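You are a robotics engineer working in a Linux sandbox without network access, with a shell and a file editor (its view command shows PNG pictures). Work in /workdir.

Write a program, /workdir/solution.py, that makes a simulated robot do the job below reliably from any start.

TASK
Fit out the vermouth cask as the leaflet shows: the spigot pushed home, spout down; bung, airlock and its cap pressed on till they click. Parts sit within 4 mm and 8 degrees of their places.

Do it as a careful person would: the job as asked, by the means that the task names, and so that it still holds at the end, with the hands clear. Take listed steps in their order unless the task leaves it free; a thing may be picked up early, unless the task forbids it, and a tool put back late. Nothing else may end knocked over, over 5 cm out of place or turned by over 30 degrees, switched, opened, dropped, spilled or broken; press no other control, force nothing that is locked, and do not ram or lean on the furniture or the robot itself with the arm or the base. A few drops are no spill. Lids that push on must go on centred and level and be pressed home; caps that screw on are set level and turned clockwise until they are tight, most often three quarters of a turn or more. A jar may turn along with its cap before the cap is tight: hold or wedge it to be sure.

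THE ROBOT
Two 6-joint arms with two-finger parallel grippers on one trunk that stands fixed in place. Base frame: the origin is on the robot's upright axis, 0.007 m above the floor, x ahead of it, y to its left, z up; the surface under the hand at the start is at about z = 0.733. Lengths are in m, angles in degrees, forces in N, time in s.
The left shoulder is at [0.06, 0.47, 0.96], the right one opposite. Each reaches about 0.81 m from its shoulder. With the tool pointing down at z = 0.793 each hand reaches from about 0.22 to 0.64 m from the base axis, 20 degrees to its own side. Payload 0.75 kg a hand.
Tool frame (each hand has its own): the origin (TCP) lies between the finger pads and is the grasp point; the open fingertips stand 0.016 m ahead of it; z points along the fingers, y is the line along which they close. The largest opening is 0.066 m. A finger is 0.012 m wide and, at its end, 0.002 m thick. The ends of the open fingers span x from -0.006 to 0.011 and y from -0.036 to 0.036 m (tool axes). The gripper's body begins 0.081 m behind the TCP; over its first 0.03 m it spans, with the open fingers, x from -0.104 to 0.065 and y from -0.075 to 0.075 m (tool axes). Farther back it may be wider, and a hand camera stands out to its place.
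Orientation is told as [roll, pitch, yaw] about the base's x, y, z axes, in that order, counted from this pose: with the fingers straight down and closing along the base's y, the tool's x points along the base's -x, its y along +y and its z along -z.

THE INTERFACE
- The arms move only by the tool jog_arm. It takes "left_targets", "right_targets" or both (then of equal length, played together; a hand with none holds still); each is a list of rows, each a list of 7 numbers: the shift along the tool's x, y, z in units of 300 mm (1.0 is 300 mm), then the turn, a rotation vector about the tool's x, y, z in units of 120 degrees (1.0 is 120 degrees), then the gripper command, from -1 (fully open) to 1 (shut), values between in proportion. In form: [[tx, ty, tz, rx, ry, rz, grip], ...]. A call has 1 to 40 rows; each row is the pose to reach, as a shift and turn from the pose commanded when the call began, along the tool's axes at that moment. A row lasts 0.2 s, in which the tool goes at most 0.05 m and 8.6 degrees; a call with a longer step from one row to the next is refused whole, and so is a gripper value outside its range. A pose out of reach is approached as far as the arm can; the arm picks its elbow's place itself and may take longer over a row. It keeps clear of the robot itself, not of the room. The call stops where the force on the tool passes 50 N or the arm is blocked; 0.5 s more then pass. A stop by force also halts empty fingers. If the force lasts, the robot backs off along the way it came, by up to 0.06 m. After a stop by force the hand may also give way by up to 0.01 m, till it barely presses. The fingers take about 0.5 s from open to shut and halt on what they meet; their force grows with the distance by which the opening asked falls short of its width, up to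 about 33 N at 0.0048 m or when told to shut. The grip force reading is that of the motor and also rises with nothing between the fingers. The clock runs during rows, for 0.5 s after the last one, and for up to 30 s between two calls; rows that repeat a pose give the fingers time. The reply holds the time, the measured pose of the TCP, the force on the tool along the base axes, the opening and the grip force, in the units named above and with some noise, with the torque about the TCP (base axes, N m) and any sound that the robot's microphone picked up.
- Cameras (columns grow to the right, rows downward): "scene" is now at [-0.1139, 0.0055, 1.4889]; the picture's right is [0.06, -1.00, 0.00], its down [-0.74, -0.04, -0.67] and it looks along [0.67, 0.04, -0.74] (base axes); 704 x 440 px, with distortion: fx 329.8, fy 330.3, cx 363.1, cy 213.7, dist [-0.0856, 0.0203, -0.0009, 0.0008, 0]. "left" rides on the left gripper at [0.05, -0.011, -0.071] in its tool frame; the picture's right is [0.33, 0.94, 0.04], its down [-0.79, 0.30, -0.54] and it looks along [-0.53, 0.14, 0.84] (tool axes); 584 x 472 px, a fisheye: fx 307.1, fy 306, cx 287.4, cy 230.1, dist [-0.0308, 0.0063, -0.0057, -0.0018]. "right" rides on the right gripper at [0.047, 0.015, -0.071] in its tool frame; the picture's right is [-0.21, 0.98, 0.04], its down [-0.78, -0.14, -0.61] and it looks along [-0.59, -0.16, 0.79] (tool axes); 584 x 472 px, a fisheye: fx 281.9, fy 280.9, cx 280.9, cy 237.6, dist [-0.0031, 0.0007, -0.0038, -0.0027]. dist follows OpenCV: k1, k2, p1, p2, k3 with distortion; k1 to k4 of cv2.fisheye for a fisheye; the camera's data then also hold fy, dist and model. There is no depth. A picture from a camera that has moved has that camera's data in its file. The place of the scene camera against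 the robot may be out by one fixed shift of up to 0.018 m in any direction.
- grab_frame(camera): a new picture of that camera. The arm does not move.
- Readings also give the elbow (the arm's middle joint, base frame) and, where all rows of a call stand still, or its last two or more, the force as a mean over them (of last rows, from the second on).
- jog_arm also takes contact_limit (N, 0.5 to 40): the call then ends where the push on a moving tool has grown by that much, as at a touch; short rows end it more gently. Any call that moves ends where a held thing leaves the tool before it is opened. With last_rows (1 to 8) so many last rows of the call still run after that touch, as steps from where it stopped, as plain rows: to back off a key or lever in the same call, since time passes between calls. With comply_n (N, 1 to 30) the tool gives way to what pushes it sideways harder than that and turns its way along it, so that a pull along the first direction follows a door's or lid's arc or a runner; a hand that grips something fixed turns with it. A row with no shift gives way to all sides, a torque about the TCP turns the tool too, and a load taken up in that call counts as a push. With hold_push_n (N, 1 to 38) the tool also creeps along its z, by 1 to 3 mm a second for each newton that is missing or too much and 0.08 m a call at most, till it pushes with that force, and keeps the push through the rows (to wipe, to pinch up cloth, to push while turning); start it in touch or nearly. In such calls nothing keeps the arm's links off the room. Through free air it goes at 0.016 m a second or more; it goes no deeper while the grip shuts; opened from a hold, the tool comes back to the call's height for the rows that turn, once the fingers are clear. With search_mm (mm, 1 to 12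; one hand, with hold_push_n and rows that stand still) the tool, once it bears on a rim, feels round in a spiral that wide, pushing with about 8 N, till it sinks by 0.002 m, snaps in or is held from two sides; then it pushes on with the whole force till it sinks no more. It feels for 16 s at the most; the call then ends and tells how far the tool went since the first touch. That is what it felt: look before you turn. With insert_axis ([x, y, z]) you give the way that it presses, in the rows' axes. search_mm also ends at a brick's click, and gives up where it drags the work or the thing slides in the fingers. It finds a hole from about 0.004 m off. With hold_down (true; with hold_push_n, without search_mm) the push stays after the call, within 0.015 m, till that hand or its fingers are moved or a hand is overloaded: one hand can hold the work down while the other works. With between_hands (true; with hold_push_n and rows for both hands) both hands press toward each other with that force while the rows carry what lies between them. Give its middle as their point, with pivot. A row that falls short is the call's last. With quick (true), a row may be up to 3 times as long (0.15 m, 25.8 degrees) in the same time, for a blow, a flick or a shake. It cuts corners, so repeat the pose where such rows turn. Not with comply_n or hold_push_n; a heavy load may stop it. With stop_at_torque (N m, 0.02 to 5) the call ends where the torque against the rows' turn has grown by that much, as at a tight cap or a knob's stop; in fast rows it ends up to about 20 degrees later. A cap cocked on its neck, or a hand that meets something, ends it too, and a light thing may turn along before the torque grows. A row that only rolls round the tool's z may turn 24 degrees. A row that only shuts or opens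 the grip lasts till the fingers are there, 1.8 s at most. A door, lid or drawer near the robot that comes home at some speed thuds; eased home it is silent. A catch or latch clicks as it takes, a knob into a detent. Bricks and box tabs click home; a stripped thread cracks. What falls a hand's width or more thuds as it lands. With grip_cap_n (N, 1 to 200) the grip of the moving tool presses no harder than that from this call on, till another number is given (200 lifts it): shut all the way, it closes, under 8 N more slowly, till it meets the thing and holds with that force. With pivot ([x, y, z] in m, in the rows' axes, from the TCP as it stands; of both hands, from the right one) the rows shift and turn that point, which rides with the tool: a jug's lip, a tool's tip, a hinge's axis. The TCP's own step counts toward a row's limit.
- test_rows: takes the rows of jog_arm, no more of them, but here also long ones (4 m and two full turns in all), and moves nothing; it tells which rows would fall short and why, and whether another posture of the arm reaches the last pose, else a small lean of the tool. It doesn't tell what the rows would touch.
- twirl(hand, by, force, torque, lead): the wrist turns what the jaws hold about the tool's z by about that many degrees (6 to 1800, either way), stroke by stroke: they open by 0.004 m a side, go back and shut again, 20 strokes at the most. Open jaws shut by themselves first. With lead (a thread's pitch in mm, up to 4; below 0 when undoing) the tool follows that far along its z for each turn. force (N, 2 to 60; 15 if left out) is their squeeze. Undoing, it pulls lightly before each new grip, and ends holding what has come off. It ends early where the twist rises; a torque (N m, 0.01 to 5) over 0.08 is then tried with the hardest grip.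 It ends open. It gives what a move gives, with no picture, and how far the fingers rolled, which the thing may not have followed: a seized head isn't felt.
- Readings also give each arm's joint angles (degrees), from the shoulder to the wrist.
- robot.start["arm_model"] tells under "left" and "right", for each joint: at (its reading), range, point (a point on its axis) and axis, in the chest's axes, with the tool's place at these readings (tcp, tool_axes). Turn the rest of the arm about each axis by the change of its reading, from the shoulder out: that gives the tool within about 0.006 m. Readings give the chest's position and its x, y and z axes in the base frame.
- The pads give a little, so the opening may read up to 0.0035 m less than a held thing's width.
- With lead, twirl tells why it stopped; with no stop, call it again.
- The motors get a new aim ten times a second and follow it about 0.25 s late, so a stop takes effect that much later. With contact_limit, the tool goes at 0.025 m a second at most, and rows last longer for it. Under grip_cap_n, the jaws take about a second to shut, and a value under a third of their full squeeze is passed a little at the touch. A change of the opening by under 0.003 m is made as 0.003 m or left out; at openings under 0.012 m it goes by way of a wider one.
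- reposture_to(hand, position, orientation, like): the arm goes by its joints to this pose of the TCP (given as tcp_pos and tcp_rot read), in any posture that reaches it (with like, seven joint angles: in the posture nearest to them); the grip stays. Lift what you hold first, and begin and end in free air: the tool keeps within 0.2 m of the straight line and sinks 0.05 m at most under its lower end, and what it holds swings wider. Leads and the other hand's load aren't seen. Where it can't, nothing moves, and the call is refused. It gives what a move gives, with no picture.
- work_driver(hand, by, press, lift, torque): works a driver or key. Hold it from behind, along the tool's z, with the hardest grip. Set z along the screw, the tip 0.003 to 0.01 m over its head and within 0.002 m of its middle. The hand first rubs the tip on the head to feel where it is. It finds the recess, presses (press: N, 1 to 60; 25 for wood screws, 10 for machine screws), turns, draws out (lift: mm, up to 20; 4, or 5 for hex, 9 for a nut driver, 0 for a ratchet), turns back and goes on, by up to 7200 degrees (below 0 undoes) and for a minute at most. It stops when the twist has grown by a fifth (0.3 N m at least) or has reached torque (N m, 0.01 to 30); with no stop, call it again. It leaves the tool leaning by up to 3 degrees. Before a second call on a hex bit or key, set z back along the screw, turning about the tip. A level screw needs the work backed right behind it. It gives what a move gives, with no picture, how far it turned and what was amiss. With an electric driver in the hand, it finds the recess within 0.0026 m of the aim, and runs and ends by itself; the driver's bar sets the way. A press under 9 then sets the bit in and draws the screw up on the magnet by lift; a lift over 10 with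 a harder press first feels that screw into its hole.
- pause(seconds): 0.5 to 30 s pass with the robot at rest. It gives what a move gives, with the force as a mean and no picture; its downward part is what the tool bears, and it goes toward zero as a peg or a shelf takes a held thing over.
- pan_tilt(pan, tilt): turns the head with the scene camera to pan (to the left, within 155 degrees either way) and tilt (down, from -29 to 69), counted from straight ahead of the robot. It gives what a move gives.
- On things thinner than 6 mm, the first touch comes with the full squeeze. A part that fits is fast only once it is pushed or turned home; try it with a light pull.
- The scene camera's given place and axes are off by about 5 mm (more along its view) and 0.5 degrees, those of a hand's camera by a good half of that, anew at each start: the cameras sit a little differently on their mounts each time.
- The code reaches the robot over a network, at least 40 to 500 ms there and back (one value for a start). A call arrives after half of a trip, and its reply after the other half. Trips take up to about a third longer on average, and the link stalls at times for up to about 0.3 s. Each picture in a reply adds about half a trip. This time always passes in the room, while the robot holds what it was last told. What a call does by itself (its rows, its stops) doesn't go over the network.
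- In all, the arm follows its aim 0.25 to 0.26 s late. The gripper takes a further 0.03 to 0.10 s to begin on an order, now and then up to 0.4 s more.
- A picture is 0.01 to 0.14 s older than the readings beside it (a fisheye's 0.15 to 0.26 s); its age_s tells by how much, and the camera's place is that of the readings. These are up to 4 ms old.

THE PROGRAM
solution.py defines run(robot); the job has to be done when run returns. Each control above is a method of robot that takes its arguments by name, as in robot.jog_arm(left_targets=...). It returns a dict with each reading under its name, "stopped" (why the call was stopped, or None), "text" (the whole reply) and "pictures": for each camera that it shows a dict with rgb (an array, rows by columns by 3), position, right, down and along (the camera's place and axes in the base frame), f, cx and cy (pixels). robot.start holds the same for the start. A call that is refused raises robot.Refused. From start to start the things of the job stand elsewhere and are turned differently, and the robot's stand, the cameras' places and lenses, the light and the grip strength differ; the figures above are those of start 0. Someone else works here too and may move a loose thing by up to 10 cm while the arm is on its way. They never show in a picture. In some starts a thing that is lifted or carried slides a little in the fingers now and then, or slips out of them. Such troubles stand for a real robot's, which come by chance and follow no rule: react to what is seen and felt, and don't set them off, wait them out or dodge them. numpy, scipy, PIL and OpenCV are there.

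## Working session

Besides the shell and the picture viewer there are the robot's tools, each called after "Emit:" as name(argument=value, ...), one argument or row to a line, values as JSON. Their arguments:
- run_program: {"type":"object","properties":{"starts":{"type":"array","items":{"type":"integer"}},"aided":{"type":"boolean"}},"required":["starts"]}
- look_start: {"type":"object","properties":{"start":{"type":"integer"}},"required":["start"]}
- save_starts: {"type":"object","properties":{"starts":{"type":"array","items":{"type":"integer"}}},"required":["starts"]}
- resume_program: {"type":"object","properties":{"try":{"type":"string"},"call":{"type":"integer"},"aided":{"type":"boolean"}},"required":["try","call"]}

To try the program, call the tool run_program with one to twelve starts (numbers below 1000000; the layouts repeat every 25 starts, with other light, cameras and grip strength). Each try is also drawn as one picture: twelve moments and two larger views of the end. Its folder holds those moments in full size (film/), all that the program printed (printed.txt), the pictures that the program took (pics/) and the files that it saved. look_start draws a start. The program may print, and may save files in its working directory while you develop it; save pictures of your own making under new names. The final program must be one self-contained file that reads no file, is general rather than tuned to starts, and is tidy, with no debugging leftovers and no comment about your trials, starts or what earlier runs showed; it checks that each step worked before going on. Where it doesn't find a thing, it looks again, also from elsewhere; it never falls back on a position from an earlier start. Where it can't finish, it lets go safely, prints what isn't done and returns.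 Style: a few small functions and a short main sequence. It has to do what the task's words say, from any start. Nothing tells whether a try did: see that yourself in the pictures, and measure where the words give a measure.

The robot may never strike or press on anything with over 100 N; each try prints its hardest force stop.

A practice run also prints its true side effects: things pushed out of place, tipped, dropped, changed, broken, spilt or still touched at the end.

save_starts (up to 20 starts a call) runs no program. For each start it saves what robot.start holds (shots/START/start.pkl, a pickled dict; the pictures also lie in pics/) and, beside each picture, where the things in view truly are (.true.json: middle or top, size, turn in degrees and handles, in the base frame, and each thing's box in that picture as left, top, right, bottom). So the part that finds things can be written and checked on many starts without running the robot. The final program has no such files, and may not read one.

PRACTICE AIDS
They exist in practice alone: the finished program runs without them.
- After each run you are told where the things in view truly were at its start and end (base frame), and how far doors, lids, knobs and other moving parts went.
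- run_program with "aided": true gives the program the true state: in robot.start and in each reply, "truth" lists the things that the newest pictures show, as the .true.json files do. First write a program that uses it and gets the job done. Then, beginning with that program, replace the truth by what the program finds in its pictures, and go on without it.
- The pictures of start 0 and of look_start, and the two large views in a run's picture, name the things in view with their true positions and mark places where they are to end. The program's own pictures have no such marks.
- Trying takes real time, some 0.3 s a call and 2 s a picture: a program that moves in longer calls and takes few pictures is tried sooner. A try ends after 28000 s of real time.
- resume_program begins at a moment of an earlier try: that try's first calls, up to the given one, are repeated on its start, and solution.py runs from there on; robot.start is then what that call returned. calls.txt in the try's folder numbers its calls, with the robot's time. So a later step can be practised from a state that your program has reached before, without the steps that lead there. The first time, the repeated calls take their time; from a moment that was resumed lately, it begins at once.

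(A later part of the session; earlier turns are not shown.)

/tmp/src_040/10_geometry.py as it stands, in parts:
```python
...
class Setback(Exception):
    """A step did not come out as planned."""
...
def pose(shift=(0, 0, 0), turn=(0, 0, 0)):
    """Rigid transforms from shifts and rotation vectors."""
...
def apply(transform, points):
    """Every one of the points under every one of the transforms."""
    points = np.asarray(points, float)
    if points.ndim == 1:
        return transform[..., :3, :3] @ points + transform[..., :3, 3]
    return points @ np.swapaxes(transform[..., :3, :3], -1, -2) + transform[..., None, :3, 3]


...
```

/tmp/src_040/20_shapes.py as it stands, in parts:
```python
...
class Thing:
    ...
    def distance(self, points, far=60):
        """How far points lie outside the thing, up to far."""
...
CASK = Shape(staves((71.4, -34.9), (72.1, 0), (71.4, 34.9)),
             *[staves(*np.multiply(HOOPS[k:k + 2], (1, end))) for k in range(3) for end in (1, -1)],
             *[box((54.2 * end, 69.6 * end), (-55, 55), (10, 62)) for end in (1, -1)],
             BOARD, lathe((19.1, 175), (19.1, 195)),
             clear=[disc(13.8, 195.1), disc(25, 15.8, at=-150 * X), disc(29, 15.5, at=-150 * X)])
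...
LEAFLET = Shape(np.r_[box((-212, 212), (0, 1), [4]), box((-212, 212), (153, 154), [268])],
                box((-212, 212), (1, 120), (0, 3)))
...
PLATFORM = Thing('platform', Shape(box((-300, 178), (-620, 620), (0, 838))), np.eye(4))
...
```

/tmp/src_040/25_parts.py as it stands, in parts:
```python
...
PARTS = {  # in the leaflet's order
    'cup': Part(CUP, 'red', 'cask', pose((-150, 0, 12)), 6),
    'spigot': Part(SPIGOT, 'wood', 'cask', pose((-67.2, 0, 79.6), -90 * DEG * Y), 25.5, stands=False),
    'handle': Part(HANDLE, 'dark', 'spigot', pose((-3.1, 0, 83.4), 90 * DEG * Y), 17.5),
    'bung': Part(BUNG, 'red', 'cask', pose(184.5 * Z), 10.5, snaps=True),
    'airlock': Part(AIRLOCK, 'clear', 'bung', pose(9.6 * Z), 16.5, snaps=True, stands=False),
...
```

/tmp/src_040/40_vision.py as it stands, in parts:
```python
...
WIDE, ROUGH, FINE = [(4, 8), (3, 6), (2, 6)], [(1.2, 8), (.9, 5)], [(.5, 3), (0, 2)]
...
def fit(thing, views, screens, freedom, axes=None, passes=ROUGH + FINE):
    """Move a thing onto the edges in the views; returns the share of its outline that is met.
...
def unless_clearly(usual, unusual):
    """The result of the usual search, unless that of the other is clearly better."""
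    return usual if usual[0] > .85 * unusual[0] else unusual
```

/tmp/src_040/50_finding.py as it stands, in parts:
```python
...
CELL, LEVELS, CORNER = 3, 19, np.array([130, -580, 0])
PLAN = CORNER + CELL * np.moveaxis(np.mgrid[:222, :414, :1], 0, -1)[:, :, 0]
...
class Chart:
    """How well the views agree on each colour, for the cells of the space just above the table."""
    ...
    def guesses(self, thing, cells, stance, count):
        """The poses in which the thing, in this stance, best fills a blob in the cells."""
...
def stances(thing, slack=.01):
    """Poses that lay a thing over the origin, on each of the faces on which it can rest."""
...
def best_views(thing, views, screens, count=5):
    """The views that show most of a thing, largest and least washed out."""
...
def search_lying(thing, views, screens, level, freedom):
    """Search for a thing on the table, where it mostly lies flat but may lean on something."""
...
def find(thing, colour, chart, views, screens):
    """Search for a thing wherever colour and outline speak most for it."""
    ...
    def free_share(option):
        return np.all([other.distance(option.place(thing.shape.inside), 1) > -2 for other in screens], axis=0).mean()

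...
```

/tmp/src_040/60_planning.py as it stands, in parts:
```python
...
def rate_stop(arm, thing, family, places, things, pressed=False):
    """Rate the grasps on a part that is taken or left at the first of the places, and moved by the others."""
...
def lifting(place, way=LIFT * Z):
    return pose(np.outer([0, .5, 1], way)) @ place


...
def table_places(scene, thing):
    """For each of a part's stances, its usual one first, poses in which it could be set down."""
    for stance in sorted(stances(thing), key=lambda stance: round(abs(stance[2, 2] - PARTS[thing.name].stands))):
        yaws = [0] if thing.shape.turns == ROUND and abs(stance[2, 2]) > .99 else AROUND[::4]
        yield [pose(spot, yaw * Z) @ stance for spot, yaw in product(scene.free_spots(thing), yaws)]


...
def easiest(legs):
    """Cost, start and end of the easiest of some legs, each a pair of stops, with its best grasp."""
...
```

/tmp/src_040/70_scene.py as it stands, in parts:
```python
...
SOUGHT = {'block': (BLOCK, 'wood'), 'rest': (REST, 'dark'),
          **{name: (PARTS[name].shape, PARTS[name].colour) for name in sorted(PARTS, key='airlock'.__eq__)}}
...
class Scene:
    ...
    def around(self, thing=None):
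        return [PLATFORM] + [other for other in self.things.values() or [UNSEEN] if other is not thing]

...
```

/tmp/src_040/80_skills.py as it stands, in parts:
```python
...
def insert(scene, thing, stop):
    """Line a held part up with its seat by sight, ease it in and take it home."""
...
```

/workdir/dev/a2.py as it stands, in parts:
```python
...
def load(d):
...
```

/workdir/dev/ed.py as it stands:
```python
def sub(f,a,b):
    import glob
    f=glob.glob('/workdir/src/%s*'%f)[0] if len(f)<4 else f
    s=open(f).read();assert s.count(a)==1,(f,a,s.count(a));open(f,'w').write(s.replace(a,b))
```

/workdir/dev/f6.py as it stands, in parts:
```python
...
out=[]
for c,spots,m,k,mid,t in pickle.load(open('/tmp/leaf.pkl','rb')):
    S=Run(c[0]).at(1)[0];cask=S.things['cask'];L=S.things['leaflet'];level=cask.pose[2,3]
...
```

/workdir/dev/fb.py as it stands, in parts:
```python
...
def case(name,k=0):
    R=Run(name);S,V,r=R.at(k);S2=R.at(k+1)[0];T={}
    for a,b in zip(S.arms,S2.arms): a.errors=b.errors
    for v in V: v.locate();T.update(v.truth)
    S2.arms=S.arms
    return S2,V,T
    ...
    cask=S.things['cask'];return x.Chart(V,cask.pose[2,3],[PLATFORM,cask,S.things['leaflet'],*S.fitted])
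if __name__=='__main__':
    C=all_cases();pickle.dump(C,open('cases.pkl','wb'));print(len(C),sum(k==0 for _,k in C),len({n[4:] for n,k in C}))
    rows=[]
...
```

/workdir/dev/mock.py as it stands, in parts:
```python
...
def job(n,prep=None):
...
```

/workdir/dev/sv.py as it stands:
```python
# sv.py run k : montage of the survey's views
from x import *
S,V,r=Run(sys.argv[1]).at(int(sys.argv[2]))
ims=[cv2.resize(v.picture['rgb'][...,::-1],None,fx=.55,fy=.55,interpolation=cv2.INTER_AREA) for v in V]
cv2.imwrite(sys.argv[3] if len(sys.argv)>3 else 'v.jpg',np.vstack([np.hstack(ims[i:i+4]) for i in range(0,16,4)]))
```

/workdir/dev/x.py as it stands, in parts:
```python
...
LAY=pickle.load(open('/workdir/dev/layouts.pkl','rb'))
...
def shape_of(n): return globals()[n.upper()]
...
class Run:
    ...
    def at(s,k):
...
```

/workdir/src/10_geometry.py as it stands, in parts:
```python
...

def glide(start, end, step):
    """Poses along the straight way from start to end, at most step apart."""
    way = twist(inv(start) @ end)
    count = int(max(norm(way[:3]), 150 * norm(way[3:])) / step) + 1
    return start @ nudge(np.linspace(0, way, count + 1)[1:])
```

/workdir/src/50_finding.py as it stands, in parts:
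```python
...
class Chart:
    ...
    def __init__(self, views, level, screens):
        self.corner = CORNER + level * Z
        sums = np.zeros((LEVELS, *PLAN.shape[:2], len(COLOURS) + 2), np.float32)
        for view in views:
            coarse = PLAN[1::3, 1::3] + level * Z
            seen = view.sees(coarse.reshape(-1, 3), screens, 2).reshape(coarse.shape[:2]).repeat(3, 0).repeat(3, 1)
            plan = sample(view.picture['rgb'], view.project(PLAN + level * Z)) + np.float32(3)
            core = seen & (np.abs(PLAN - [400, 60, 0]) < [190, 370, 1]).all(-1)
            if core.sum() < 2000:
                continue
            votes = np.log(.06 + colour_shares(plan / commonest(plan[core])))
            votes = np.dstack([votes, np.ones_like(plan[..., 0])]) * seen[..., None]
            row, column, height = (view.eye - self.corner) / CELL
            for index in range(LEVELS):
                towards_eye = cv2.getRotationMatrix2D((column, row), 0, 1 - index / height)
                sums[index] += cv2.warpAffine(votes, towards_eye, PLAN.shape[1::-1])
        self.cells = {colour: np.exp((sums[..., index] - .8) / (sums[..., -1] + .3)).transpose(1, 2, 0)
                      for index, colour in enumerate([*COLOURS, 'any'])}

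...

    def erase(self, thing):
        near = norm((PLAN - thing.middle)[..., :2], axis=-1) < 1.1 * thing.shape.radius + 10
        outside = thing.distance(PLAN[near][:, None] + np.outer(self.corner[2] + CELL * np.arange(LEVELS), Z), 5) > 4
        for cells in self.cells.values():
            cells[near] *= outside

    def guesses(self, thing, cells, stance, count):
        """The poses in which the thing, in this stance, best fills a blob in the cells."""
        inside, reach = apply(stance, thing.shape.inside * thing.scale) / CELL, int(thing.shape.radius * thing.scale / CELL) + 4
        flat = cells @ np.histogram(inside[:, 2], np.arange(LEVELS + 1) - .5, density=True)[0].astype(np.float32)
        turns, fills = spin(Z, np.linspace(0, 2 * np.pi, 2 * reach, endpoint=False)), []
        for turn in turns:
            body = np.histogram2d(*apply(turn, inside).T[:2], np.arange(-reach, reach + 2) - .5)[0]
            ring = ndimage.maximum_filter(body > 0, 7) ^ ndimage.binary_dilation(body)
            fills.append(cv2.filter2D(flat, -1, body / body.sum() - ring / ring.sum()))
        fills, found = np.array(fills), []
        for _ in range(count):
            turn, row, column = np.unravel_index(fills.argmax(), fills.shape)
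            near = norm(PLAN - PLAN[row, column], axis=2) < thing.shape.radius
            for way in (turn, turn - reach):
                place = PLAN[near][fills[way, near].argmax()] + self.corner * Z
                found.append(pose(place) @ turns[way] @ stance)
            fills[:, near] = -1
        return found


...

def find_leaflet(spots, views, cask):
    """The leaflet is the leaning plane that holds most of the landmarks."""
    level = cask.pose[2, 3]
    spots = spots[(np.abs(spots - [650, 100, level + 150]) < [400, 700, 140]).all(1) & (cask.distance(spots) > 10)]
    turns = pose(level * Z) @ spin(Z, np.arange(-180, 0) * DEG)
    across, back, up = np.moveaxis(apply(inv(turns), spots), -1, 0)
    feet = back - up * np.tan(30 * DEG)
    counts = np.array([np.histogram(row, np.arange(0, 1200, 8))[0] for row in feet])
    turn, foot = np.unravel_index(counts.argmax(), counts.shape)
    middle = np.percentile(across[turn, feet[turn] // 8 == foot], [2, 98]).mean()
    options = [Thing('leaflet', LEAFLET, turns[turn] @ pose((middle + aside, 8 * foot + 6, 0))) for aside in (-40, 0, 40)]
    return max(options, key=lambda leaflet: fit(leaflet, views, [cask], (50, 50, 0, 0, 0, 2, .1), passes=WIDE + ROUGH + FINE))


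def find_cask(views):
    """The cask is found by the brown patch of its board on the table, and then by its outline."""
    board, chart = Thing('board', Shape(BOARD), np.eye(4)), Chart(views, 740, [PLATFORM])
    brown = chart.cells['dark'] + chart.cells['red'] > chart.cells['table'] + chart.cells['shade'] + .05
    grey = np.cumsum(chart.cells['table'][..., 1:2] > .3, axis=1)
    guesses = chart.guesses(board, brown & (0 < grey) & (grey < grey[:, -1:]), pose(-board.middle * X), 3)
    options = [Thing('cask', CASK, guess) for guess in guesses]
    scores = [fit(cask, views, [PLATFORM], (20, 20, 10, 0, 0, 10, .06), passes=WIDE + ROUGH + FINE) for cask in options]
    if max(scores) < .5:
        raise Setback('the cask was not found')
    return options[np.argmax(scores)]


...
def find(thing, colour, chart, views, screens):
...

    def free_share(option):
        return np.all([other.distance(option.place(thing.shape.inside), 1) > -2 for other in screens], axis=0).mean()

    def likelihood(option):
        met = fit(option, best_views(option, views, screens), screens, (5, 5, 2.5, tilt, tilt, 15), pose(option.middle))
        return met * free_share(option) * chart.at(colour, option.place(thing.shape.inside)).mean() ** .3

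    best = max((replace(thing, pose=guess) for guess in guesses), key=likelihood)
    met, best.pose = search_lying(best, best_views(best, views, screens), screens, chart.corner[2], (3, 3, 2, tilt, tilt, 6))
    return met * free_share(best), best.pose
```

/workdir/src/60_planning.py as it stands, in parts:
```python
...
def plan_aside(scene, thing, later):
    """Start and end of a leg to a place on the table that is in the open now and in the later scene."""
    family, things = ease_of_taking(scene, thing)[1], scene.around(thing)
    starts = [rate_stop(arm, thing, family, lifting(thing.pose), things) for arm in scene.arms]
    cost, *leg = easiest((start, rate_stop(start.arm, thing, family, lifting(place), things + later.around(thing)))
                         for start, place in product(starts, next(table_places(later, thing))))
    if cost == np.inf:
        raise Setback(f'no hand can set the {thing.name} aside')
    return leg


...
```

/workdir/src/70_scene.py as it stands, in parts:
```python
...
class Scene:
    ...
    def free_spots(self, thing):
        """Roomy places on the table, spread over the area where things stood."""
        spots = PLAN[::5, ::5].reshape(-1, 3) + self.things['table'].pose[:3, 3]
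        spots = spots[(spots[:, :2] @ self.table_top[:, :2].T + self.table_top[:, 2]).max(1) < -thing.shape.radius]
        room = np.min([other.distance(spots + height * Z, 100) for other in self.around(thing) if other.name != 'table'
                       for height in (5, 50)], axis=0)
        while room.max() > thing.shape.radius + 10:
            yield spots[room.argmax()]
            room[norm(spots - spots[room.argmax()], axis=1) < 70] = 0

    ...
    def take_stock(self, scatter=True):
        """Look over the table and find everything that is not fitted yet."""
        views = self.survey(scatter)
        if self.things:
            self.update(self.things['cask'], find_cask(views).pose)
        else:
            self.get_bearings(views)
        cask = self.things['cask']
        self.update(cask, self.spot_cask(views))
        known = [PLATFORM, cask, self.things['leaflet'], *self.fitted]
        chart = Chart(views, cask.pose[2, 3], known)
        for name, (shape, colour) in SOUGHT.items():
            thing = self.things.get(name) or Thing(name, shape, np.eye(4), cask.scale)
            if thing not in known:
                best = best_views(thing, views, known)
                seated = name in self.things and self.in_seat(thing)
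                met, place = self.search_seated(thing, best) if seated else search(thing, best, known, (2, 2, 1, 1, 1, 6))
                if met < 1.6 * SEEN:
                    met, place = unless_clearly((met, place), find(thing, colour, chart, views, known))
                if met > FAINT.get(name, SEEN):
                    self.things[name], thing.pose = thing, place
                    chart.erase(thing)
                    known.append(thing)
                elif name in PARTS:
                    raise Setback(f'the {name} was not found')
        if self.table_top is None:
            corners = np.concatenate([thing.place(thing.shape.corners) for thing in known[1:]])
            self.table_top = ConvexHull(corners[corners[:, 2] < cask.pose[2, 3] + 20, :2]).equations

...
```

View /workdir/dev/v.jpg

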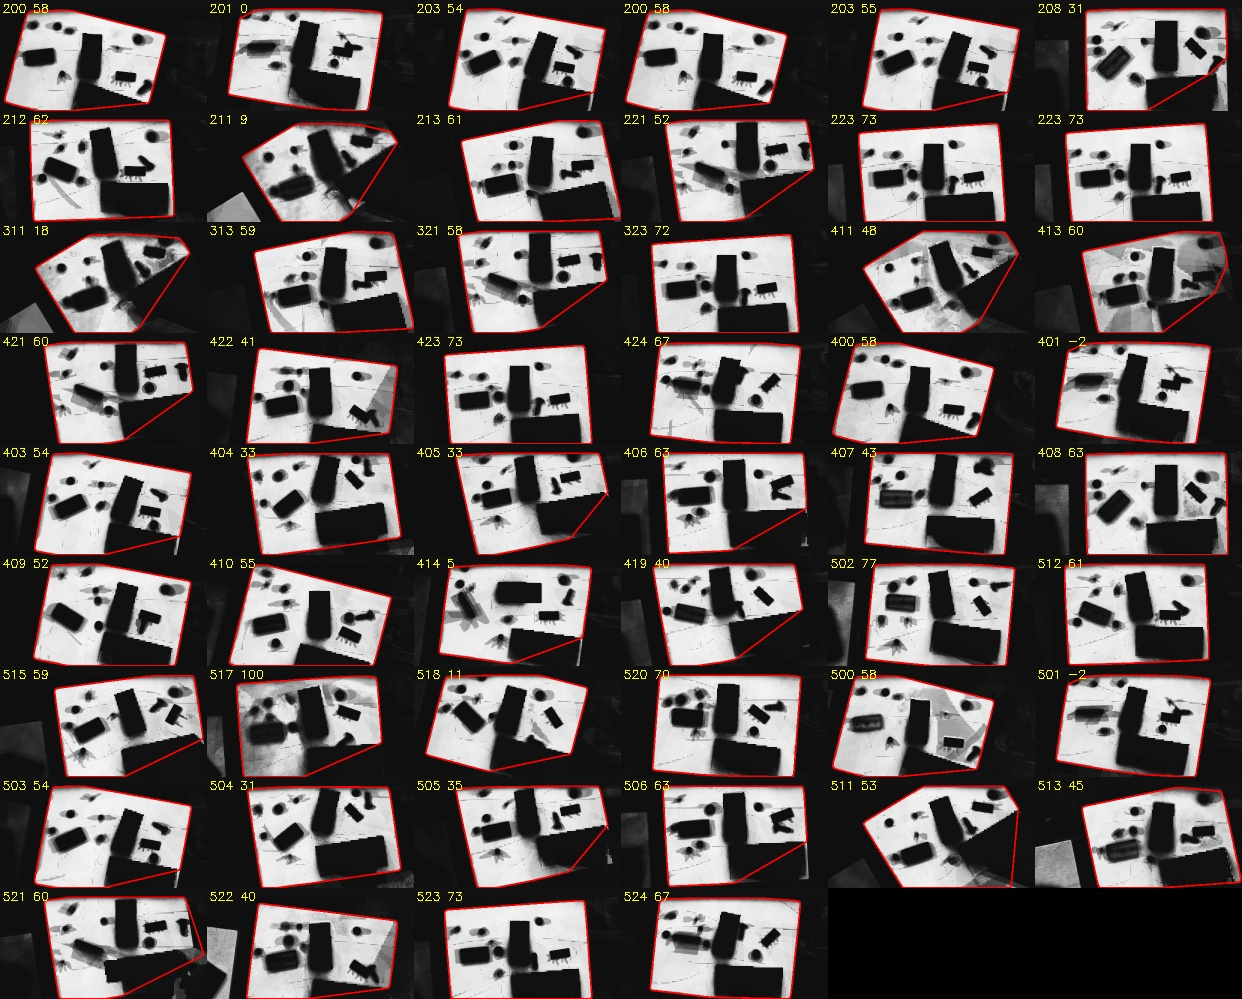

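```bash
cd /workdir/dev; cat > /tmp/e2.py <<'EOF'
import sys; sys.path.insert(0,'/workdir/dev')
from ed import sub
sub('10', '''def glide(start''', '''def overhang(points, edges):
    """How far points lie outside the edges of a convex area, seen from above."""
    return (points[..., :2] @ edges[:, :2].T + edges[:, 2]).max(-1)


def glide(start''')
sub('50', "        self.corner = CORNER + level * Z\n", "        self.corner, self.off_table = CORNER + level * Z, np.zeros(PLAN.shape[:2], bool)\n")
sub('50', '''    def erase(self, thing):''', '''    def find_table(self, cask):
        """Keep the search to the grey area around the cask; returns its edges."""
        labels = ndimage.label(ndimage.binary_opening(self.cells['table'][..., 0] > .22, iterations=3))[0]
        near = labels[norm((PLAN - cask.middle)[..., :2], axis=-1) < 250]
        edges = ConvexHull(PLAN[np.isin(labels, near[near > 0]), :2]).equations
        self.off_table = overhang(PLAN, edges) > 40
        return edges

    def erase(self, thing):''')
sub('50', "fills, found = np.array(fills), []", "fills, found = np.array(fills) - self.off_table, []")
sub('50', '''    middle = np.percentile(across[turn, feet[turn] // 8 == foot], [2, 98]).mean()
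    options = [Thing('leaflet', LEAFLET, turns[turn] @ pose((middle + aside, 8 * foot + 6, 0))) for aside in (-40, 0, 40)]
    return max(options, key=lambda leaflet: fit(leaflet, views, [cask], (50, 50, 0, 0, 0, 2, .1), passes=WIDE + ROUGH + FINE))
''', '''    middle = np.percentile(across[turn, feet[turn] // 8 == foot], [10, 90]).mean()
    options = [Thing('leaflet', LEAFLET, turns[turn] @ pose((middle + aside, 8 * foot + 6, 0))) for aside in range(-90, 91, 30)]
    return best_fit(options, views, [cask], (50, 50, 0, 0, 0, 2, .1))
''')
sub('50', '''    options = [Thing('cask', CASK, guess) for guess in guesses]
    scores = [fit(cask, views, [PLATFORM], (20, 20, 10, 0, 0, 10, .06), passes=WIDE + ROUGH + FINE) for cask in options]
    if max(scores) < .5:
        raise Setback('the cask was not found')
    return options[np.argmax(scores)]
''', '''    return best_fit([Thing('cask', CASK, guess) for guess in guesses], views, [PLATFORM], (20, 20, 10, 0, 0, 10, .06))
''')
sub('50', '''def find_leaflet(''', '''def best_fit(options, views, screens, freedom):
    """Of some rough guesses at a large thing, the one that can be fitted best."""
    scores = [fit(option, views, screens, freedom, passes=WIDE + ROUGH + FINE) for option in options]
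    if max(scores) < .45:
        raise Setback(f'the {options[0].name} was not found')
    return options[np.argmax(scores)]


def find_leaflet(''')
sub('70', "spots = spots[(spots[:, :2] @ self.table_top[:, :2].T + self.table_top[:, 2]).max(1) < -thing.shape.radius]", "spots = spots[overhang(spots, self.table_top) < -thing.shape.radius]")
sub('70', "        chart = Chart(views, cask.pose[2, 3], known)\n", "        chart = Chart(views, cask.pose[2, 3], known)\n        table_edges = chart.find_table(cask)\n")
sub('70', "self.table_top = ConvexHull(corners[corners[:, 2] < cask.pose[2, 3] + 20, :2]).equations", "taken_up = ConvexHull(corners[corners[:, 2] < cask.pose[2, 3] + 20, :2]).equations\n            self.table_top = np.r_[taken_up, table_edges + (0, 0, 30)]")
sub('60', '''    cost, *leg = easiest((start, rate_stop(start.arm, thing, family, lifting(place), things + later.around(thing)))
                         for start, place in product(starts, next(table_places(later, thing))))
    if cost == np.inf:
        raise Setback(f'no hand can set the {thing.name} aside')
    return leg
''', '''    for places in table_places(later, thing):
        cost, *leg = easiest((start, rate_stop(start.arm, thing, family, lifting(place), things + later.around(thing)))
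                             for start, place in product(starts, places))
        if cost < np.inf:
            return leg
    raise Setback(f'no hand can set the {thing.name} aside')
''')
EOF
python3 /tmp/e2.py
cat > f7.py <<'EOF'
# dump all candidates of find() for the first surveys
from fb import *
import x
from multiprocessing import Pool
def one(c):
    S,V,T=case(*c);cask=S.things['cask'];t0=time.process_time()
    sp=[r[1] for r in pickle.load(open('/tmp/leaf.pkl','rb')) if r[0]==c][0]
    L=find_leaflet(sp,V,cask);dl=norm(L.middle-S.things['leaflet'].middle);tl=time.process_time()-t0
    known=[PLATFORM,cask,L];chart=Chart(V,cask.pose[2,3],known);chart.find_table(cask);rows=[]
    for name,(shape,colour) in SOUGHT.items():
        thing=Thing(name,shape,np.eye(4),cask.scale);tilt=6*(name in PARTS);opts=[]
        for stance,hue in product(stances(thing,1),(colour,'any')):
            for i,g in enumerate(chart.guesses(thing,chart.cells[hue],stance,5)):
                o=replace(thing,pose=g);met=fit(o,best_views(o,V,known),known,(5,5,2.5,tilt,tilt,15),pose(o.middle));P=o.place(shape.inside)
                fs=np.all([k.distance(P,1)>-2 for k in known],axis=0).mean()
                opts.append((met,fs,chart.at(colour,P).mean(),chart.at('any',P).mean(),norm(o.middle-np.array(T[name]['centre'])*1e3) if name in T else -1,i//2,hue=='any',o.pose))
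        b=max(opts,key=lambda o:o[0]*o[1]*o[2]**.3*(1+(o[4]<14)));thing.pose=b[-1];chart.erase(thing);known.append(thing);rows.append((name,opts))
    return c,dl,tl,rows
if __name__=='__main__':
    C=[c for c in pickle.load(open('cases.pkl','rb')) if c[1]==0]
    pickle.dump(Pool(2).map(one,C),open('/tmp/opts.pkl','wb'))
EOF
time python3 f7.py
```

```text
Still running in the background as job /tmp/bash_jobs.1000/d31c66dfda55 (pid 10682).
```

```bash
cd /workdir/dev; cat mock.py
```

```text
# kinematic dry run of the skills on the stored layouts
from x import *
import x,traceback
from multiprocessing import Pool
def job(n,prep=None):
    S,V=lay_scene(n);log=[];cur={'t':None}
    if prep: prep(S)
    def follow(a,path):
        path=np.array(path);things=[t for t in S.around(a.load) if t is not cur['t']]
        g=clearance(a,path,a.width,things).min()
        if g<0: log.append('GAP%.0f'%g)
        if (path<JOINT_RANGE[0]-4*DEG).any() or (path>JOINT_RANGE[1]+4*DEG).any(): log.append('RANGE')
        if np.abs(np.diff(np.r_[[a.joints],path],axis=0)).max()>25*DEG: log.append('JUMP')
        a.reading=path[-1]-a.offset
        if a.load: a.load.pose=a.tool@a.grasp
    def set_grip(a,w):
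        a.grip=min(w,OPEN);a.width=a.grip if w else cur['w']
    Arm.follow=follow;Arm.reset_aim=lambda a:0;Arm.set_grip=set_grip;Arm.look=lambda a:None;Scene.watch=lambda *a,**k:0;Scene.spot_cask=lambda s,v,**k:s.things['cask'].pose
    def push(a,f,p=0): a.heard_click=True
    Arm.push=push
    def take_(S,thing,stop):
        if cur['t'] is not thing: log.append('| '+thing.name[:3])
        cur['t']=thing;cur['w']=stop.width;T=thing.pose@stop.tool;log.append('%s%.0f/%.0f'%(stop.arm.side[0].upper(),stop.cost,np.arccos(-T[2,2]*.99999)/DEG));take0(S,thing,stop)
    def wrap(f,c):
        def g(scene,thing,stop):
            T=stop.place@stop.tool;log.append('%s%.0f'%(c,stop.cost)+('e%.0f'%(stop.lifted[2]/DEG) if c=='>' and PARTS[thing.name].snaps and stop.lifted[2]<55*DEG else ''));f(scene,thing,stop)
        return g
    x.take=take_;x.insert=wrap(insert0,'>');x.set_down=wrap(down0,'_')
    for a in S.arms: a.heard_click=0;a.grip=OPEN;a.reading=a.postures(pose((300,400*a.sign,1070))@FINGERS_DOWN)[0]
    t0=time.time()
    try: assemble(S)
    except Setback as e: log.append('FAIL '+str(e))
    print('%2d'%n,*log,'%.0fs'%(time.time()-t0),flush=True)
take0,insert0,down0=take,insert,set_down
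if __name__=='__main__': Pool(2).map(job,[int(a) for a in sys.argv[1:]] or sorted(LAY),1)
```

```bash
cd /workdir/dev; cat > stress.py <<'EOF'
# stress.py a b : mock runs with shuffled parts (seeds a..b)
from mock import *
import mock
def shuffle(seed):
    def prep(S):
        R=np.random.default_rng(seed);names=list(PARTS);spots=[S.things[n].middle for n in names];level=S.things['table'].pose[2,3]
        placed=[PLATFORM]+[t for n,t in S.things.items() if n not in PARTS and n!='table'];note=[]
        for n,i in zip(names,R.permutation(7)):
            t=S.things[n];st=sorted(stances(t),key=lambda s:round(abs(s[2,2]-PARTS[n].stands)))
            k=R.integers(len(st)) if R.random()<(.5 if n=='spigot' else .12) else 0
            for sp in np.linspace(25,120,200):
                t.pose=pose((*(spots[i][:2]+R.normal(0,sp,2)),level),R.uniform(0,6.3)*Z)@st[k]
                if overhang(t.middle,S.table_top)<10 and min(o.distance(t.place(t.shape.corners)).min() for o in placed)>15: break
            placed.append(t)
            if k: note.append('%s%s'%(n[:3],st[k][2,:3].round(1)))
        S.note='seed %d '%seed+' '.join(note);prep.S=S
    return prep
def one(seed):
    L=sorted(LAY);p=shuffle(seed)
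    import io,contextlib;buf=io.StringIO()
    with contextlib.redirect_stdout(buf):
        try: job(L[seed%len(L)],p)
        except Exception: print('CRASH',traceback.format_exc()[-400:])
    print(p.S.note,'::',buf.getvalue().strip(),flush=True)
if __name__=='__main__':
    a=[int(v) for v in sys.argv[1:]];Pool(2).map(one,range(*a) if len(a)==2 else a,1)
EOF
```

```text
(no output)
```

```bash
ps -o pid,time,rss,cmd -p 10688,10689; for i in $(seq 55); do [ -f /tmp/bash_jobs.1000/d31c66dfda55/rc ] && break; sleep 10; done; cat /tmp/bash_jobs.1000/d31c66dfda55/{rc,stderr}
```

```text
  PID     TIME   RSS CMD
0

real	31m21.583s
user	57m50.175s
sys	0m19.202s
```

```bash
cd /workdir/dev; (nohup python3 stress.py 0 96 > /tmp/stress1.txt 2>&1 &) ; cat > f8.py <<'EOF'
import pickle,numpy as np
np.set_printoptions(precision=2,suppress=True,linewidth=200)
R=pickle.load(open('/tmp/opts.pkl','rb'))
print('leaflet changes',[(c[0],round(d)) for c,d,t,_ in R if d>3],'time',np.mean([r[2] for r in R]))
for i,name in enumerate([n for n,_ in R[0][3]]):
    tr=[];fa=[];bad=[];ranks=[]
    for c,_,_,rows in R:
        o=np.array([q[:7] for q in rows[i][1]],float)
        if o[0,4]<0: continue
        s=o[:,0]*o[:,1]*o[:,2]**.3;t=o[:,4]<14;f=o[:,4]>60
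        if not t.any(): bad.append((c[0],'none',o[s.argmax(),:5]));continue
        a=np.where(t,s,-1).argmax();b=np.where(f,s,-1).argmax()
        tr.append([o[a,0]*o[a,1],o[a,2],s[a]]);fa.append([o[b,0]*o[b,1],o[b,2],s[b]]);ranks.append(int(o[t&(s>.8*s[a]),5].min()))
        if s[a]<1.3*np.where(~t,s,-1).max(): bad.append((c[0],o[a,:3],o[np.where(~t,s,-1).argmax(),[0,1,2,4]]))
    tr=np.array(tr);fa=np.array(fa)
    print(name,len(tr),'true min/5%/med',*np.percentile(tr,[0,5,50],axis=0),'false med/95/max',*np.percentile(fa,[50,95,100],axis=0),'ranks',np.bincount(ranks))
    for b in bad: print('   ',*b)
EOF
python3 f8.py
```

```text
leaflet changes [('041_521', 96)] time 1.369911731999997
block 51 true min/5%/med [0.31 0.11 0.19] [0.63 0.19 0.39] [0.75 0.62 0.66] false med/95/max [0.33 0.33 0.23] [0.39 0.7  0.29] [0.4  0.77 0.3 ] ranks [47  2  1  0  1]
    029_211 [0.31 1.   0.21] [  0.33   1.     0.18 247.98]
rest 52 true min/5%/med [0.47 0.54 0.41] [0.58 0.65 0.54] [0.66 0.79 0.61] false med/95/max [0.31 0.37 0.24] [0.39 0.57 0.3 ] [0.4  0.67 0.32] ranks [52]
    037_413 [0.54 1.   0.54] [ 0.5   1.    0.51 35.11]
    037_421 [0.67 1.   0.65] [ 0.62  1.    0.61 28.73]
    037_424 [0.7  1.   0.71] [ 0.59  1.    0.66 33.85]
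    038_400 [0.63 1.   0.65] [ 0.57  1.    0.61 23.77]
cup 52 true min/5%/med [0.7  0.26 0.54] [0.74 0.37 0.58] [0.81 0.56 0.67] false med/95/max [0.33 0.48 0.27] [0.4  0.55 0.33] [0.43 0.56 0.34] ranks [44  8]
spigot 52 true min/5%/med [0.34 0.33 0.26] [0.41 0.38 0.33] [0.53 0.65 0.46] false med/95/max [0.33 0.27 0.22] [0.44 0.56 0.3 ] [0.47 0.63 0.35] ranks [51  1]
    026_200 [0.53 1.   0.72] [ 0.43  1.    0.69 23.17]
    026_201 [0.58 1.   0.76] [ 0.46  1.    0.74 17.6 ]
    027_200 [0.55 1.   0.71] [ 0.45  1.    0.7  23.56]
    027_208 [0.47 1.   0.72] [ 0.37  1.    0.7  21.11]
    027_212 [0.48 1.   0.73] [ 0.38  1.    0.7  21.65]
    029_211 [0.45 1.   0.65] [ 0.37  1.    0.63 19.12]
    029_221 [0.59 1.   0.58] [ 0.46  1.    0.56 17.87]
    029_223 [0.53 1.   0.7 ] [ 0.42  1.    0.67 16.86]
    033_223 [0.54 1.   0.7 ] [ 0.44  1.    0.66 16.93]
    036_321 [0.53 1.   0.37] [ 0.44  1.    0.38 15.25]
    036_323 [0.56 1.   0.65] [ 0.45  1.    0.64 15.95]
    037_413 [0.39 1.   0.43] [  0.34   1.     0.35 295.36]
    037_421 [0.61 1.   0.37] [ 0.5   1.    0.39 16.22]
    037_422 [0.5 1.  0.4] [ 0.41  1.    0.39 20.66]
    037_423 [0.56 1.   0.72] [ 0.45  1.    0.68 16.38]
    037_424 [0.6  1.   0.49] [ 0.49  1.    0.47 19.39]
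    038_400 [0.57 1.   0.53] [ 0.45  1.    0.51 22.59]
    038_401 [0.5  1.   0.69] [ 0.4   1.    0.68 14.76]
    038_404 [0.58 1.   0.71] [ 0.5   1.    0.67 17.5 ]
    038_405 [0.59 1.   0.59] [ 0.47  1.    0.56 22.98]
    038_406 [0.41 1.   0.67] [ 0.36  1.    0.64 23.44]
    039_407 [0.57 1.   0.65] [ 0.49  1.    0.63 18.71]
    039_408 [0.34 1.   0.39] [  0.31   1.     0.28 405.37]
    039_419 [0.5  1.   0.67] [ 0.41  1.    0.65 16.77]
    040_512 [0.55 1.   0.68] [ 0.45  1.    0.64 22.16]
    040_518 [0.45 1.   0.68] [ 0.37  1.    0.66 14.82]
    041_500 [0.46 1.   0.58] [ 0.36  1.    0.56 23.19]
    041_501 [0.57 1.   0.74] [ 0.47  1.    0.73 14.43]
    041_504 [0.6  1.   0.56] [ 0.5   1.    0.54 16.11]
    041_505 [0.57 1.   0.67] [ 0.48  1.    0.64 23.31]
    041_506 [0.54 1.   0.7 ] [ 0.48  1.    0.67 23.92]
    041_511 [0.48 1.   0.65] [ 0.37  1.    0.63 18.81]
    041_513 [0.43 1.   0.33] [  0.4    1.     0.2  249.34]
    041_522 [0.5  1.   0.65] [ 0.41  1.    0.62 19.15]
    041_524 [0.54 1.   0.69] [ 0.46  1.    0.67 20.21]
handle 52 true min/5%/med [0.72 0.6  0.65] [0.73 0.63 0.66] [0.78 0.74 0.7 ] false med/95/max [0.34 0.59 0.28] [0.39 0.74 0.34] [0.44 0.79 0.38] ranks [52]
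bung 52 true min/5%/med [0.74 0.6  0.68] [0.76 0.7  0.71] [0.8  0.84 0.75] false med/95/max [0.53 0.06 0.23] [0.57 0.2  0.25] [0.58 0.49 0.25] ranks [52]
float 52 true min/5%/med [0.55 0.21 0.35] [0.57 0.29 0.4 ] [0.67 0.58 0.57] false med/95/max [0.38 0.06 0.17] [0.43 0.32 0.2 ] [0.46 0.54 0.21] ranks [52]
cap 52 true min/5%/med [0.69 0.84 0.68] [0.71 0.88 0.7 ] [0.77 0.92 0.75] false med/95/max [0.33 0.06 0.14] [0.4  0.06 0.17] [0.44 0.06 0.19] ranks [52]
airlock 52 true min/5%/med [0.28 0.13 0.21] [0.31 0.44 0.25] [0.41 0.72 0.37] false med/95/max [0.27 0.06 0.12] [0.39 0.32 0.21] [0.48 0.57 0.27] ranks [52]
    027_203 [0.35 1.   0.64] [ 0.31  1.    0.63 26.96]
    027_212 [0.42 1.   0.78] [ 0.34  1.    0.76 23.61]
    029_223 [0.31 1.   0.45] [ 0.25  1.    0.44 21.68]
    033_223 [0.28 1.   0.5 ] [ 0.22  1.    0.49 20.17]
    036_313 [0.41 1.   0.51] [ 0.32  1.    0.49 30.46]
    036_323 [0.41 1.   0.73] [ 0.36  1.    0.71 22.41]
    037_413 [0.39 1.   0.78] [ 0.33  1.    0.78 30.61]
    037_422 [0.38 1.   0.61] [ 0.34  1.    0.6  24.74]
    037_423 [0.43 1.   0.6 ] [ 0.35  1.    0.57 23.3 ]
    038_401 [0.4  1.   0.85] [ 0.32  1.    0.77 19.22]
    038_403 [0.39 1.   0.85] [ 0.31  1.    0.83 27.74]
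    039_407 [0.37 1.   0.75] [ 0.3   1.    0.72 22.57]
    039_410 [0.44 1.   0.67] [ 0.34  1.    0.66 21.84]
    040_515 [0.39 1.   0.61] [ 0.33  1.    0.6  26.66]
    040_517 [0.34 1.   0.42] [ 0.3   1.    0.42 23.46]
    041_503 [0.39 1.   0.77] [ 0.34  1.    0.75 28.47]
    041_513 [0.29 1.   0.71] [  0.48   1.     0.07 691.28]
```

```bash
cd /workdir/dev; cat > f9.py <<'EOF'
from fb import *
np.set_printoptions(precision=2,suppress=True,linewidth=200)
R=pickle.load(open('/tmp/opts.pkl','rb'));E={}
for c,t,sh,P,k,T in pickle.load(open('/tmp/tables.pkl','rb')):
    ch=Chart.__new__(Chart);ch.cells={'table':t[...,None]};E[c]=ch.find_table(Thing('cask',CASK,P,k))
for i,name in enumerate([n for n,_ in R[0][3]]):
    for ex,pen in((.3,0),(.5,0),(.5,1),(.7,1)):
        rs=[];oh=[]
        for c,_,_,rows in R:
            o=np.array([q[:7] for q in rows[i][1]],float);h=overhang(np.array([apply(q[7],shape_of(name).middle) for q in rows[i][1]]),E[c])
            if o[0,4]<0: continue
            s=o[:,0]*o[:,1]*o[:,2]**ex*np.interp(h,(-20,20),(1,1-.4*pen));t=o[:,4]<14;f=o[:,4]>60
            a=np.where(t,s,-1).argmax();b=np.where(f,s,-1).argmax();rs.append((round(float(s[a]/s[b]),2),c[0][4:],round(float(o[a,2]),2)));oh.append(h[b])
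        print(name,ex,pen,*['%s %s c%s;'%r for r in sorted(rs)[:3]],np.percentile(oh,[10,50,90]).round())
EOF
python3 f9.py | grep -v -E "^(rest|cup|handle|bung|cap)"; cat /tmp/stress1.txt | wc -l
```

```text
block 0.3 0 0.99 211 c0.21; 1.45 513 c0.11; 1.86 500 c0.17; [-247.  -93.   41.]
block 0.5 0 1.02 211 c0.21; 1.28 513 c0.11; 1.76 500 c0.17; [-247. -115.   40.]
block 0.5 1 1.47 211 c0.21; 1.87 513 c0.11; 2.32 521 c0.61; [-253. -145.  -70.]
block 0.7 1 1.4 211 c0.21; 1.61 513 c0.11; 2.32 521 c0.61; [-247. -123.  -70.]
spigot 0.3 0 1.19 413 c0.43; 1.22 408 c0.39; 1.27 513 c0.33; [-202. -113.   12.]
spigot 0.5 0 1.24 413 c0.43; 1.3 408 c0.39; 1.41 513 c0.33; [-203. -103.    5.]
spigot 0.5 1 1.3 408 c0.39; 1.41 513 c0.33; 1.58 400 c0.53; [-203. -118.  -31.]
spigot 0.7 1 1.39 408 c0.39; 1.55 400 c0.53; 1.56 513 c0.33; [-203. -102.  -29.]
float 0.3 0 2.26 511 c0.28; 2.41 408 c0.21; 2.46 211 c0.3; [-192.  -99.  -34.]
float 0.5 0 2.59 408 c0.21; 2.9 511 c0.28; 2.96 208 c0.36; [-170.  -62.   28.]
float 0.5 1 3.07 511 c0.28; 3.1 408 c0.21; 3.36 419 c0.27; [-190.  -98.  -41.]
float 0.7 1 3.99 408 c0.21; 4.16 511 c0.28; 4.53 419 c0.27; [-170.  -85.   14.]
airlock 0.3 0 1.2 513 c0.71; 1.39 523 c0.68; 1.62 313 c0.51; [-186. -105.  -15.]
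airlock 0.5 0 1.44 523 c0.68; 1.88 513 c0.71; 2.1 211 c0.13; [-191.  -87.  -12.]
airlock 0.5 1 1.44 523 c0.68; 2.06 513 c0.71; 2.1 211 c0.13; [-196. -105.  -27.]
airlock 0.7 1 1.48 523 c0.68; 2.27 517 c0.42; 2.43 211 c0.13; [-196.  -84.  -17.]
35
```

```bash
cd /workdir/dev; cat > /tmp/e3.py <<'EOF'
import sys; sys.path.insert(0,'/workdir/dev')
from ed import sub
sub('50', "        self.corner, self.off_table = CORNER + level * Z, np.zeros(PLAN.shape[:2], bool)\n", "        self.corner = CORNER + level * Z\n")
sub('50', '"""Keep the search to the grey area around the cask; returns its edges."""', '"""The edges of the grey area around the cask; what lies beyond them is faded out."""')
sub('50', "        self.off_table = overhang(PLAN, edges) > 40\n", "        for cells in self.cells.values():\n            cells *= np.interp(overhang(PLAN, edges), (-20, 40), (1, 0))[..., None]\n")
sub('50', "fills, found = np.array(fills) - self.off_table, []", "fills, found = np.array(fills), []")
sub('50', '''    def free_share(option):
        return np.all([other.distance(option.place(thing.shape.inside), 1) > -2 for other in screens], axis=0).mean()

    def likelihood(option):
        met = fit(option, best_views(option, views, screens), screens, (5, 5, 2.5, tilt, tilt, 15), pose(option.middle))
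        return met * free_share(option) * chart.at(colour, option.place(thing.shape.inside)).mean() ** .3

    best = max((replace(thing, pose=guess) for guess in guesses), key=likelihood)
    met, best.pose = search_lying(best, best_views(best, views, screens), screens, chart.corner[2], (3, 3, 2, tilt, tilt, 6))
    return met * free_share(best), best.pose
''', '''    def support(option):
        inside = option.place(thing.shape.inside)
        return np.all([other.distance(inside, 1) > -2 for other in screens], axis=0).mean() * chart.at(colour, inside).mean() ** .5

    def likelihood(option):
        met = fit(option, best_views(option, views, screens), screens, (5, 5, 2.5, tilt, tilt, 15), pose(option.middle))
        return met * support(option)

    best = max((replace(thing, pose=guess) for guess in [*guesses, thing.pose]), key=likelihood)
    met, best.pose = search_lying(best, best_views(best, views, screens), screens, chart.corner[2], (3, 3, 2, tilt, tilt, 6))
    return met * min(1, 2.2 * support(best)), best.pose
''')
sub('70', "unless_clearly((met, place), find(", "unless_clearly((met if seated else 0, place), find(")
EOF
python3 /tmp/e3.py; sleep 420; wc -l /tmp/stress1.txt; grep -E "FAIL|CRASH|GAP|RANGE|JUMP" /tmp/stress1.txt | cut -c1-230
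```

```text
465 /tmp/stress1.txt
seed 0  :: CRASH ene, arm, scene.seat(thing) @ roll)
seed 1 spi[-0. -0.  1.] :: CRASH ene, arm, scene.seat(thing) @ roll)
seed 3 spi[-0.8 -0.6  0.1] :: CRASH ene, arm, scene.seat(thing) @ roll)
seed 2 cup[ 1.  -0.1  0.2] spi[-0.8  0.6  0.1] :: CRASH ene, arm, scene.seat(thing) @ roll)
seed 5  :: CRASH ene, arm, scene.seat(thing) @ roll)
seed 6 spi[-0. -0.  1.] :: CRASH ene, arm, scene.seat(thing) @ roll)
seed 4  :: CRASH ene, arm, scene.seat(thing) @ roll)
seed 7  :: CRASH ene, arm, scene.seat(thing) @ roll)
seed 8  :: CRASH ene, arm, scene.seat(thing) @ roll)
seed 10  :: CRASH ene, arm, scene.seat(thing) @ roll)
seed 9 spi[ 1.  -0.   0.3] flo[ 0.4  0.9 -0. ] :: CRASH ene, arm, scene.seat(thing) @ roll)
seed 11  :: CRASH ene, arm, scene.seat(thing) @ roll)
seed 12 spi[-0.8  0.6  0.1] :: CRASH ene, arm, scene.seat(thing) @ roll)
seed 13 han[ 0. -1.  0.] :: CRASH ene, arm, scene.seat(thing) @ roll)
seed 15 cup[-0.9 -0.4  0.2] spi[-0.8  0.6  0.1] :: CRASH ene, arm, scene.seat(thing) @ roll)
seed 16 cup[ 1.  -0.1  0.2] :: CRASH ene, arm, scene.seat(thing) @ roll)
seed 17 han[ 0. -1.  0.] :: CRASH ene, arm, scene.seat(thing) @ roll)
seed 18  :: CRASH ene, arm, scene.seat(thing) @ roll)
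seed 19 air[-0. -0.  1.] :: CRASH ene, arm, scene.seat(thing) @ roll)
seed 14 air[-0. -0.  1.] :: CRASH ene, arm, scene.seat(thing) @ roll)
seed 20  :: CRASH ene, arm, scene.seat(thing) @ roll)
seed 21  :: CRASH ene, arm, scene.seat(thing) @ roll)
seed 22  :: CRASH ene, arm, scene.seat(thing) @ roll)
seed 24  :: CRASH ene, arm, scene.seat(thing) @ roll)
seed 23  :: CRASH ene, arm, scene.seat(thing) @ roll)
seed 25 cup[0.4 0.9 0.2] spi[-0.8  0.6  0.1] :: CRASH ene, arm, scene.seat(thing) @ roll)
seed 27 spi[-0. -0.  1.] :: CRASH ene, arm, scene.seat(thing) @ roll)
seed 28  :: CRASH ene, arm, scene.seat(thing) @ roll)
seed 26  :: CRASH ene, arm, scene.seat(thing) @ roll)
seed 29 spi[-0.8 -0.6  0.1] cap[ 0.  0. -1.] :: CRASH ene, arm, scene.seat(thing) @ roll)
seed 30 han[-0.   0.9  0.4] :: 6 | cup R1/10 >2 | spi R2/17 >2 L4/41 FAIL no hand can take the handle to its seat 13s
seed 31  :: CRASH ene, arm, scene.seat(thing) @ roll)
seed 32  :: CRASH ene, arm, scene.seat(thing) @ roll)
seed 33 spi[-0.8  0.6  0.1] flo[ 0.4  0.9 -0. ] :: CRASH ene, arm, scene.seat(thing) @ roll)
seed 34 air[ 0.  0. -1.] :: CRASH ene, arm, scene.seat(thing) @ roll)
seed 36  :: CRASH ene, arm, scene.seat(thing) @ roll)
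seed 35 cup[ 0.  0. -1.] spi[-0.8 -0.6  0.1] han[ 0.  0. -1.] :: 11 | cas L0/0 | cap L4/33 _2 | cas L0/0 | cup R5/50 _2 R1/21 >3 | spi R2/22 >2 L3/36 FAIL no hand can take the handle to its seat 20s
seed 37 spi[-0.8 -0.6  0.1] :: CRASH ene, arm, scene.seat(thing) @ roll)
seed 39 bun[0.5 0.7 0.4] cap[ 0.1 -0.9 -0.4] :: CRASH ene, arm, scene.seat(thing) @ roll)
seed 38 spi[-0.8  0.6  0.1] :: CRASH ene, arm, scene.seat(thing) @ roll)
seed 40  :: CRASH ene, arm, scene.seat(thing) @ roll)
seed 41  :: CRASH ene, arm, scene.seat(thing) @ roll)
seed 42  :: CRASH ene, arm, scene.seat(thing) @ roll)
seed 43 spi[-0.8  0.6  0.1] bun[-1.   0.1  0. ] :: CRASH ene, arm, scene.seat(thing) @ roll)
seed 45 air[ 0.  0. -1.] :: CRASH ene, arm, scene.seat(thing) @ roll)
seed 44  :: CRASH ene, arm, scene.seat(thing) @ roll)
seed 47  :: CRASH ene, arm, scene.seat(thing) @ roll)
seed 48  :: CRASH ene, arm, scene.seat(thing) @ roll)
seed 49  :: CRASH ene, arm, scene.seat(thing) @ roll)
seed 50 spi[-0.  1.  0.] flo[ 0.  0. -1.] :: CRASH ene, arm, scene.seat(thing) @ roll)
seed 51 spi[ 0. -1.  0.] :: CRASH ene, arm, scene.seat(thing) @ roll)
seed 46 han[-1.   0.  -0.3] :: 23 | han L3/8 _3 | cup R1/20 >1 | spi R3/26 _3 R2/21 _2 R2/21 _2 R2/21 _2 R2/21 _2 R2/21 _2 R2/21 _2 R2/21 _2 R2/21 _2 R2/21 _2 R2/21 _2 R2/21 _2 R2/21 _2 R2/21 _2 R2/21 _2 R2/21 _2 R2/21 _2 R2/21 _2
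seed 52  :: CRASH ene, arm, scene.seat(thing) @ roll)
seed 53 cup[ 0.  0. -1.] flo[ 0.  0. -1.] cap[ 0.  0. -1.] :: CRASH ene, arm, scene.seat(thing) @ roll)
seed 54 air[-0. -0.  1.] :: CRASH ene, arm, scene.seat(thing) @ roll)
seed 55  :: CRASH ene, arm, scene.seat(thing) @ roll)
seed 56  :: CRASH ene, arm, scene.seat(thing) @ roll)
seed 58  :: CRASH ene, arm, scene.seat(thing) @ roll)
seed 57 han[-1.   0.  -0.3] :: CRASH ene, arm, scene.seat(thing) @ roll)
seed 60 bun[-1.  -0.1  0. ] :: CRASH ene, arm, scene.seat(thing) @ roll)
seed 61 han[ 0. -1.  0.] air[ 0.  0. -1.] :: CRASH ene, arm, scene.seat(thing) @ roll)
seed 59 spi[ 1.  -0.   0.3] bun[ 0.  0. -1.] flo[ 0.  0. -1.] :: CRASH ene, arm, scene.seat(thing) @ roll)
seed 63 han[-1.   0.  -0.3] air[ 0.  0. -1.] :: CRASH ene, arm, scene.seat(thing) @ roll)
seed 64 spi[-0.8  0.6  0.1] :: CRASH ene, arm, scene.seat(thing) @ roll)
seed 62  :: CRASH ene, arm, scene.seat(thing) @ roll)
seed 65 spi[ 0. -1.  0.] :: CRASH ene, arm, scene.seat(thing) @ roll)
seed 67 spi[-0.8 -0.6  0.1] :: CRASH ene, arm, scene.seat(thing) @ roll)
seed 66  :: CRASH ene, arm, scene.seat(thing) @ roll)
seed 69  :: CRASH ene, arm, scene.seat(thing) @ roll)
```

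```bash
cd /workdir/dev; pkill -f stress.py; sed -i 's/        a.reading=path\[-1\]-a.offset/        a.reading=path[-1]-a.offset;a.goal=path[-1]/' mock.py; (nohup python3 stress.py 0 96 > /tmp/stress1.txt 2>&1 &); sleep 575; wc -l < /tmp/stress1.txt
```

```text
70
```

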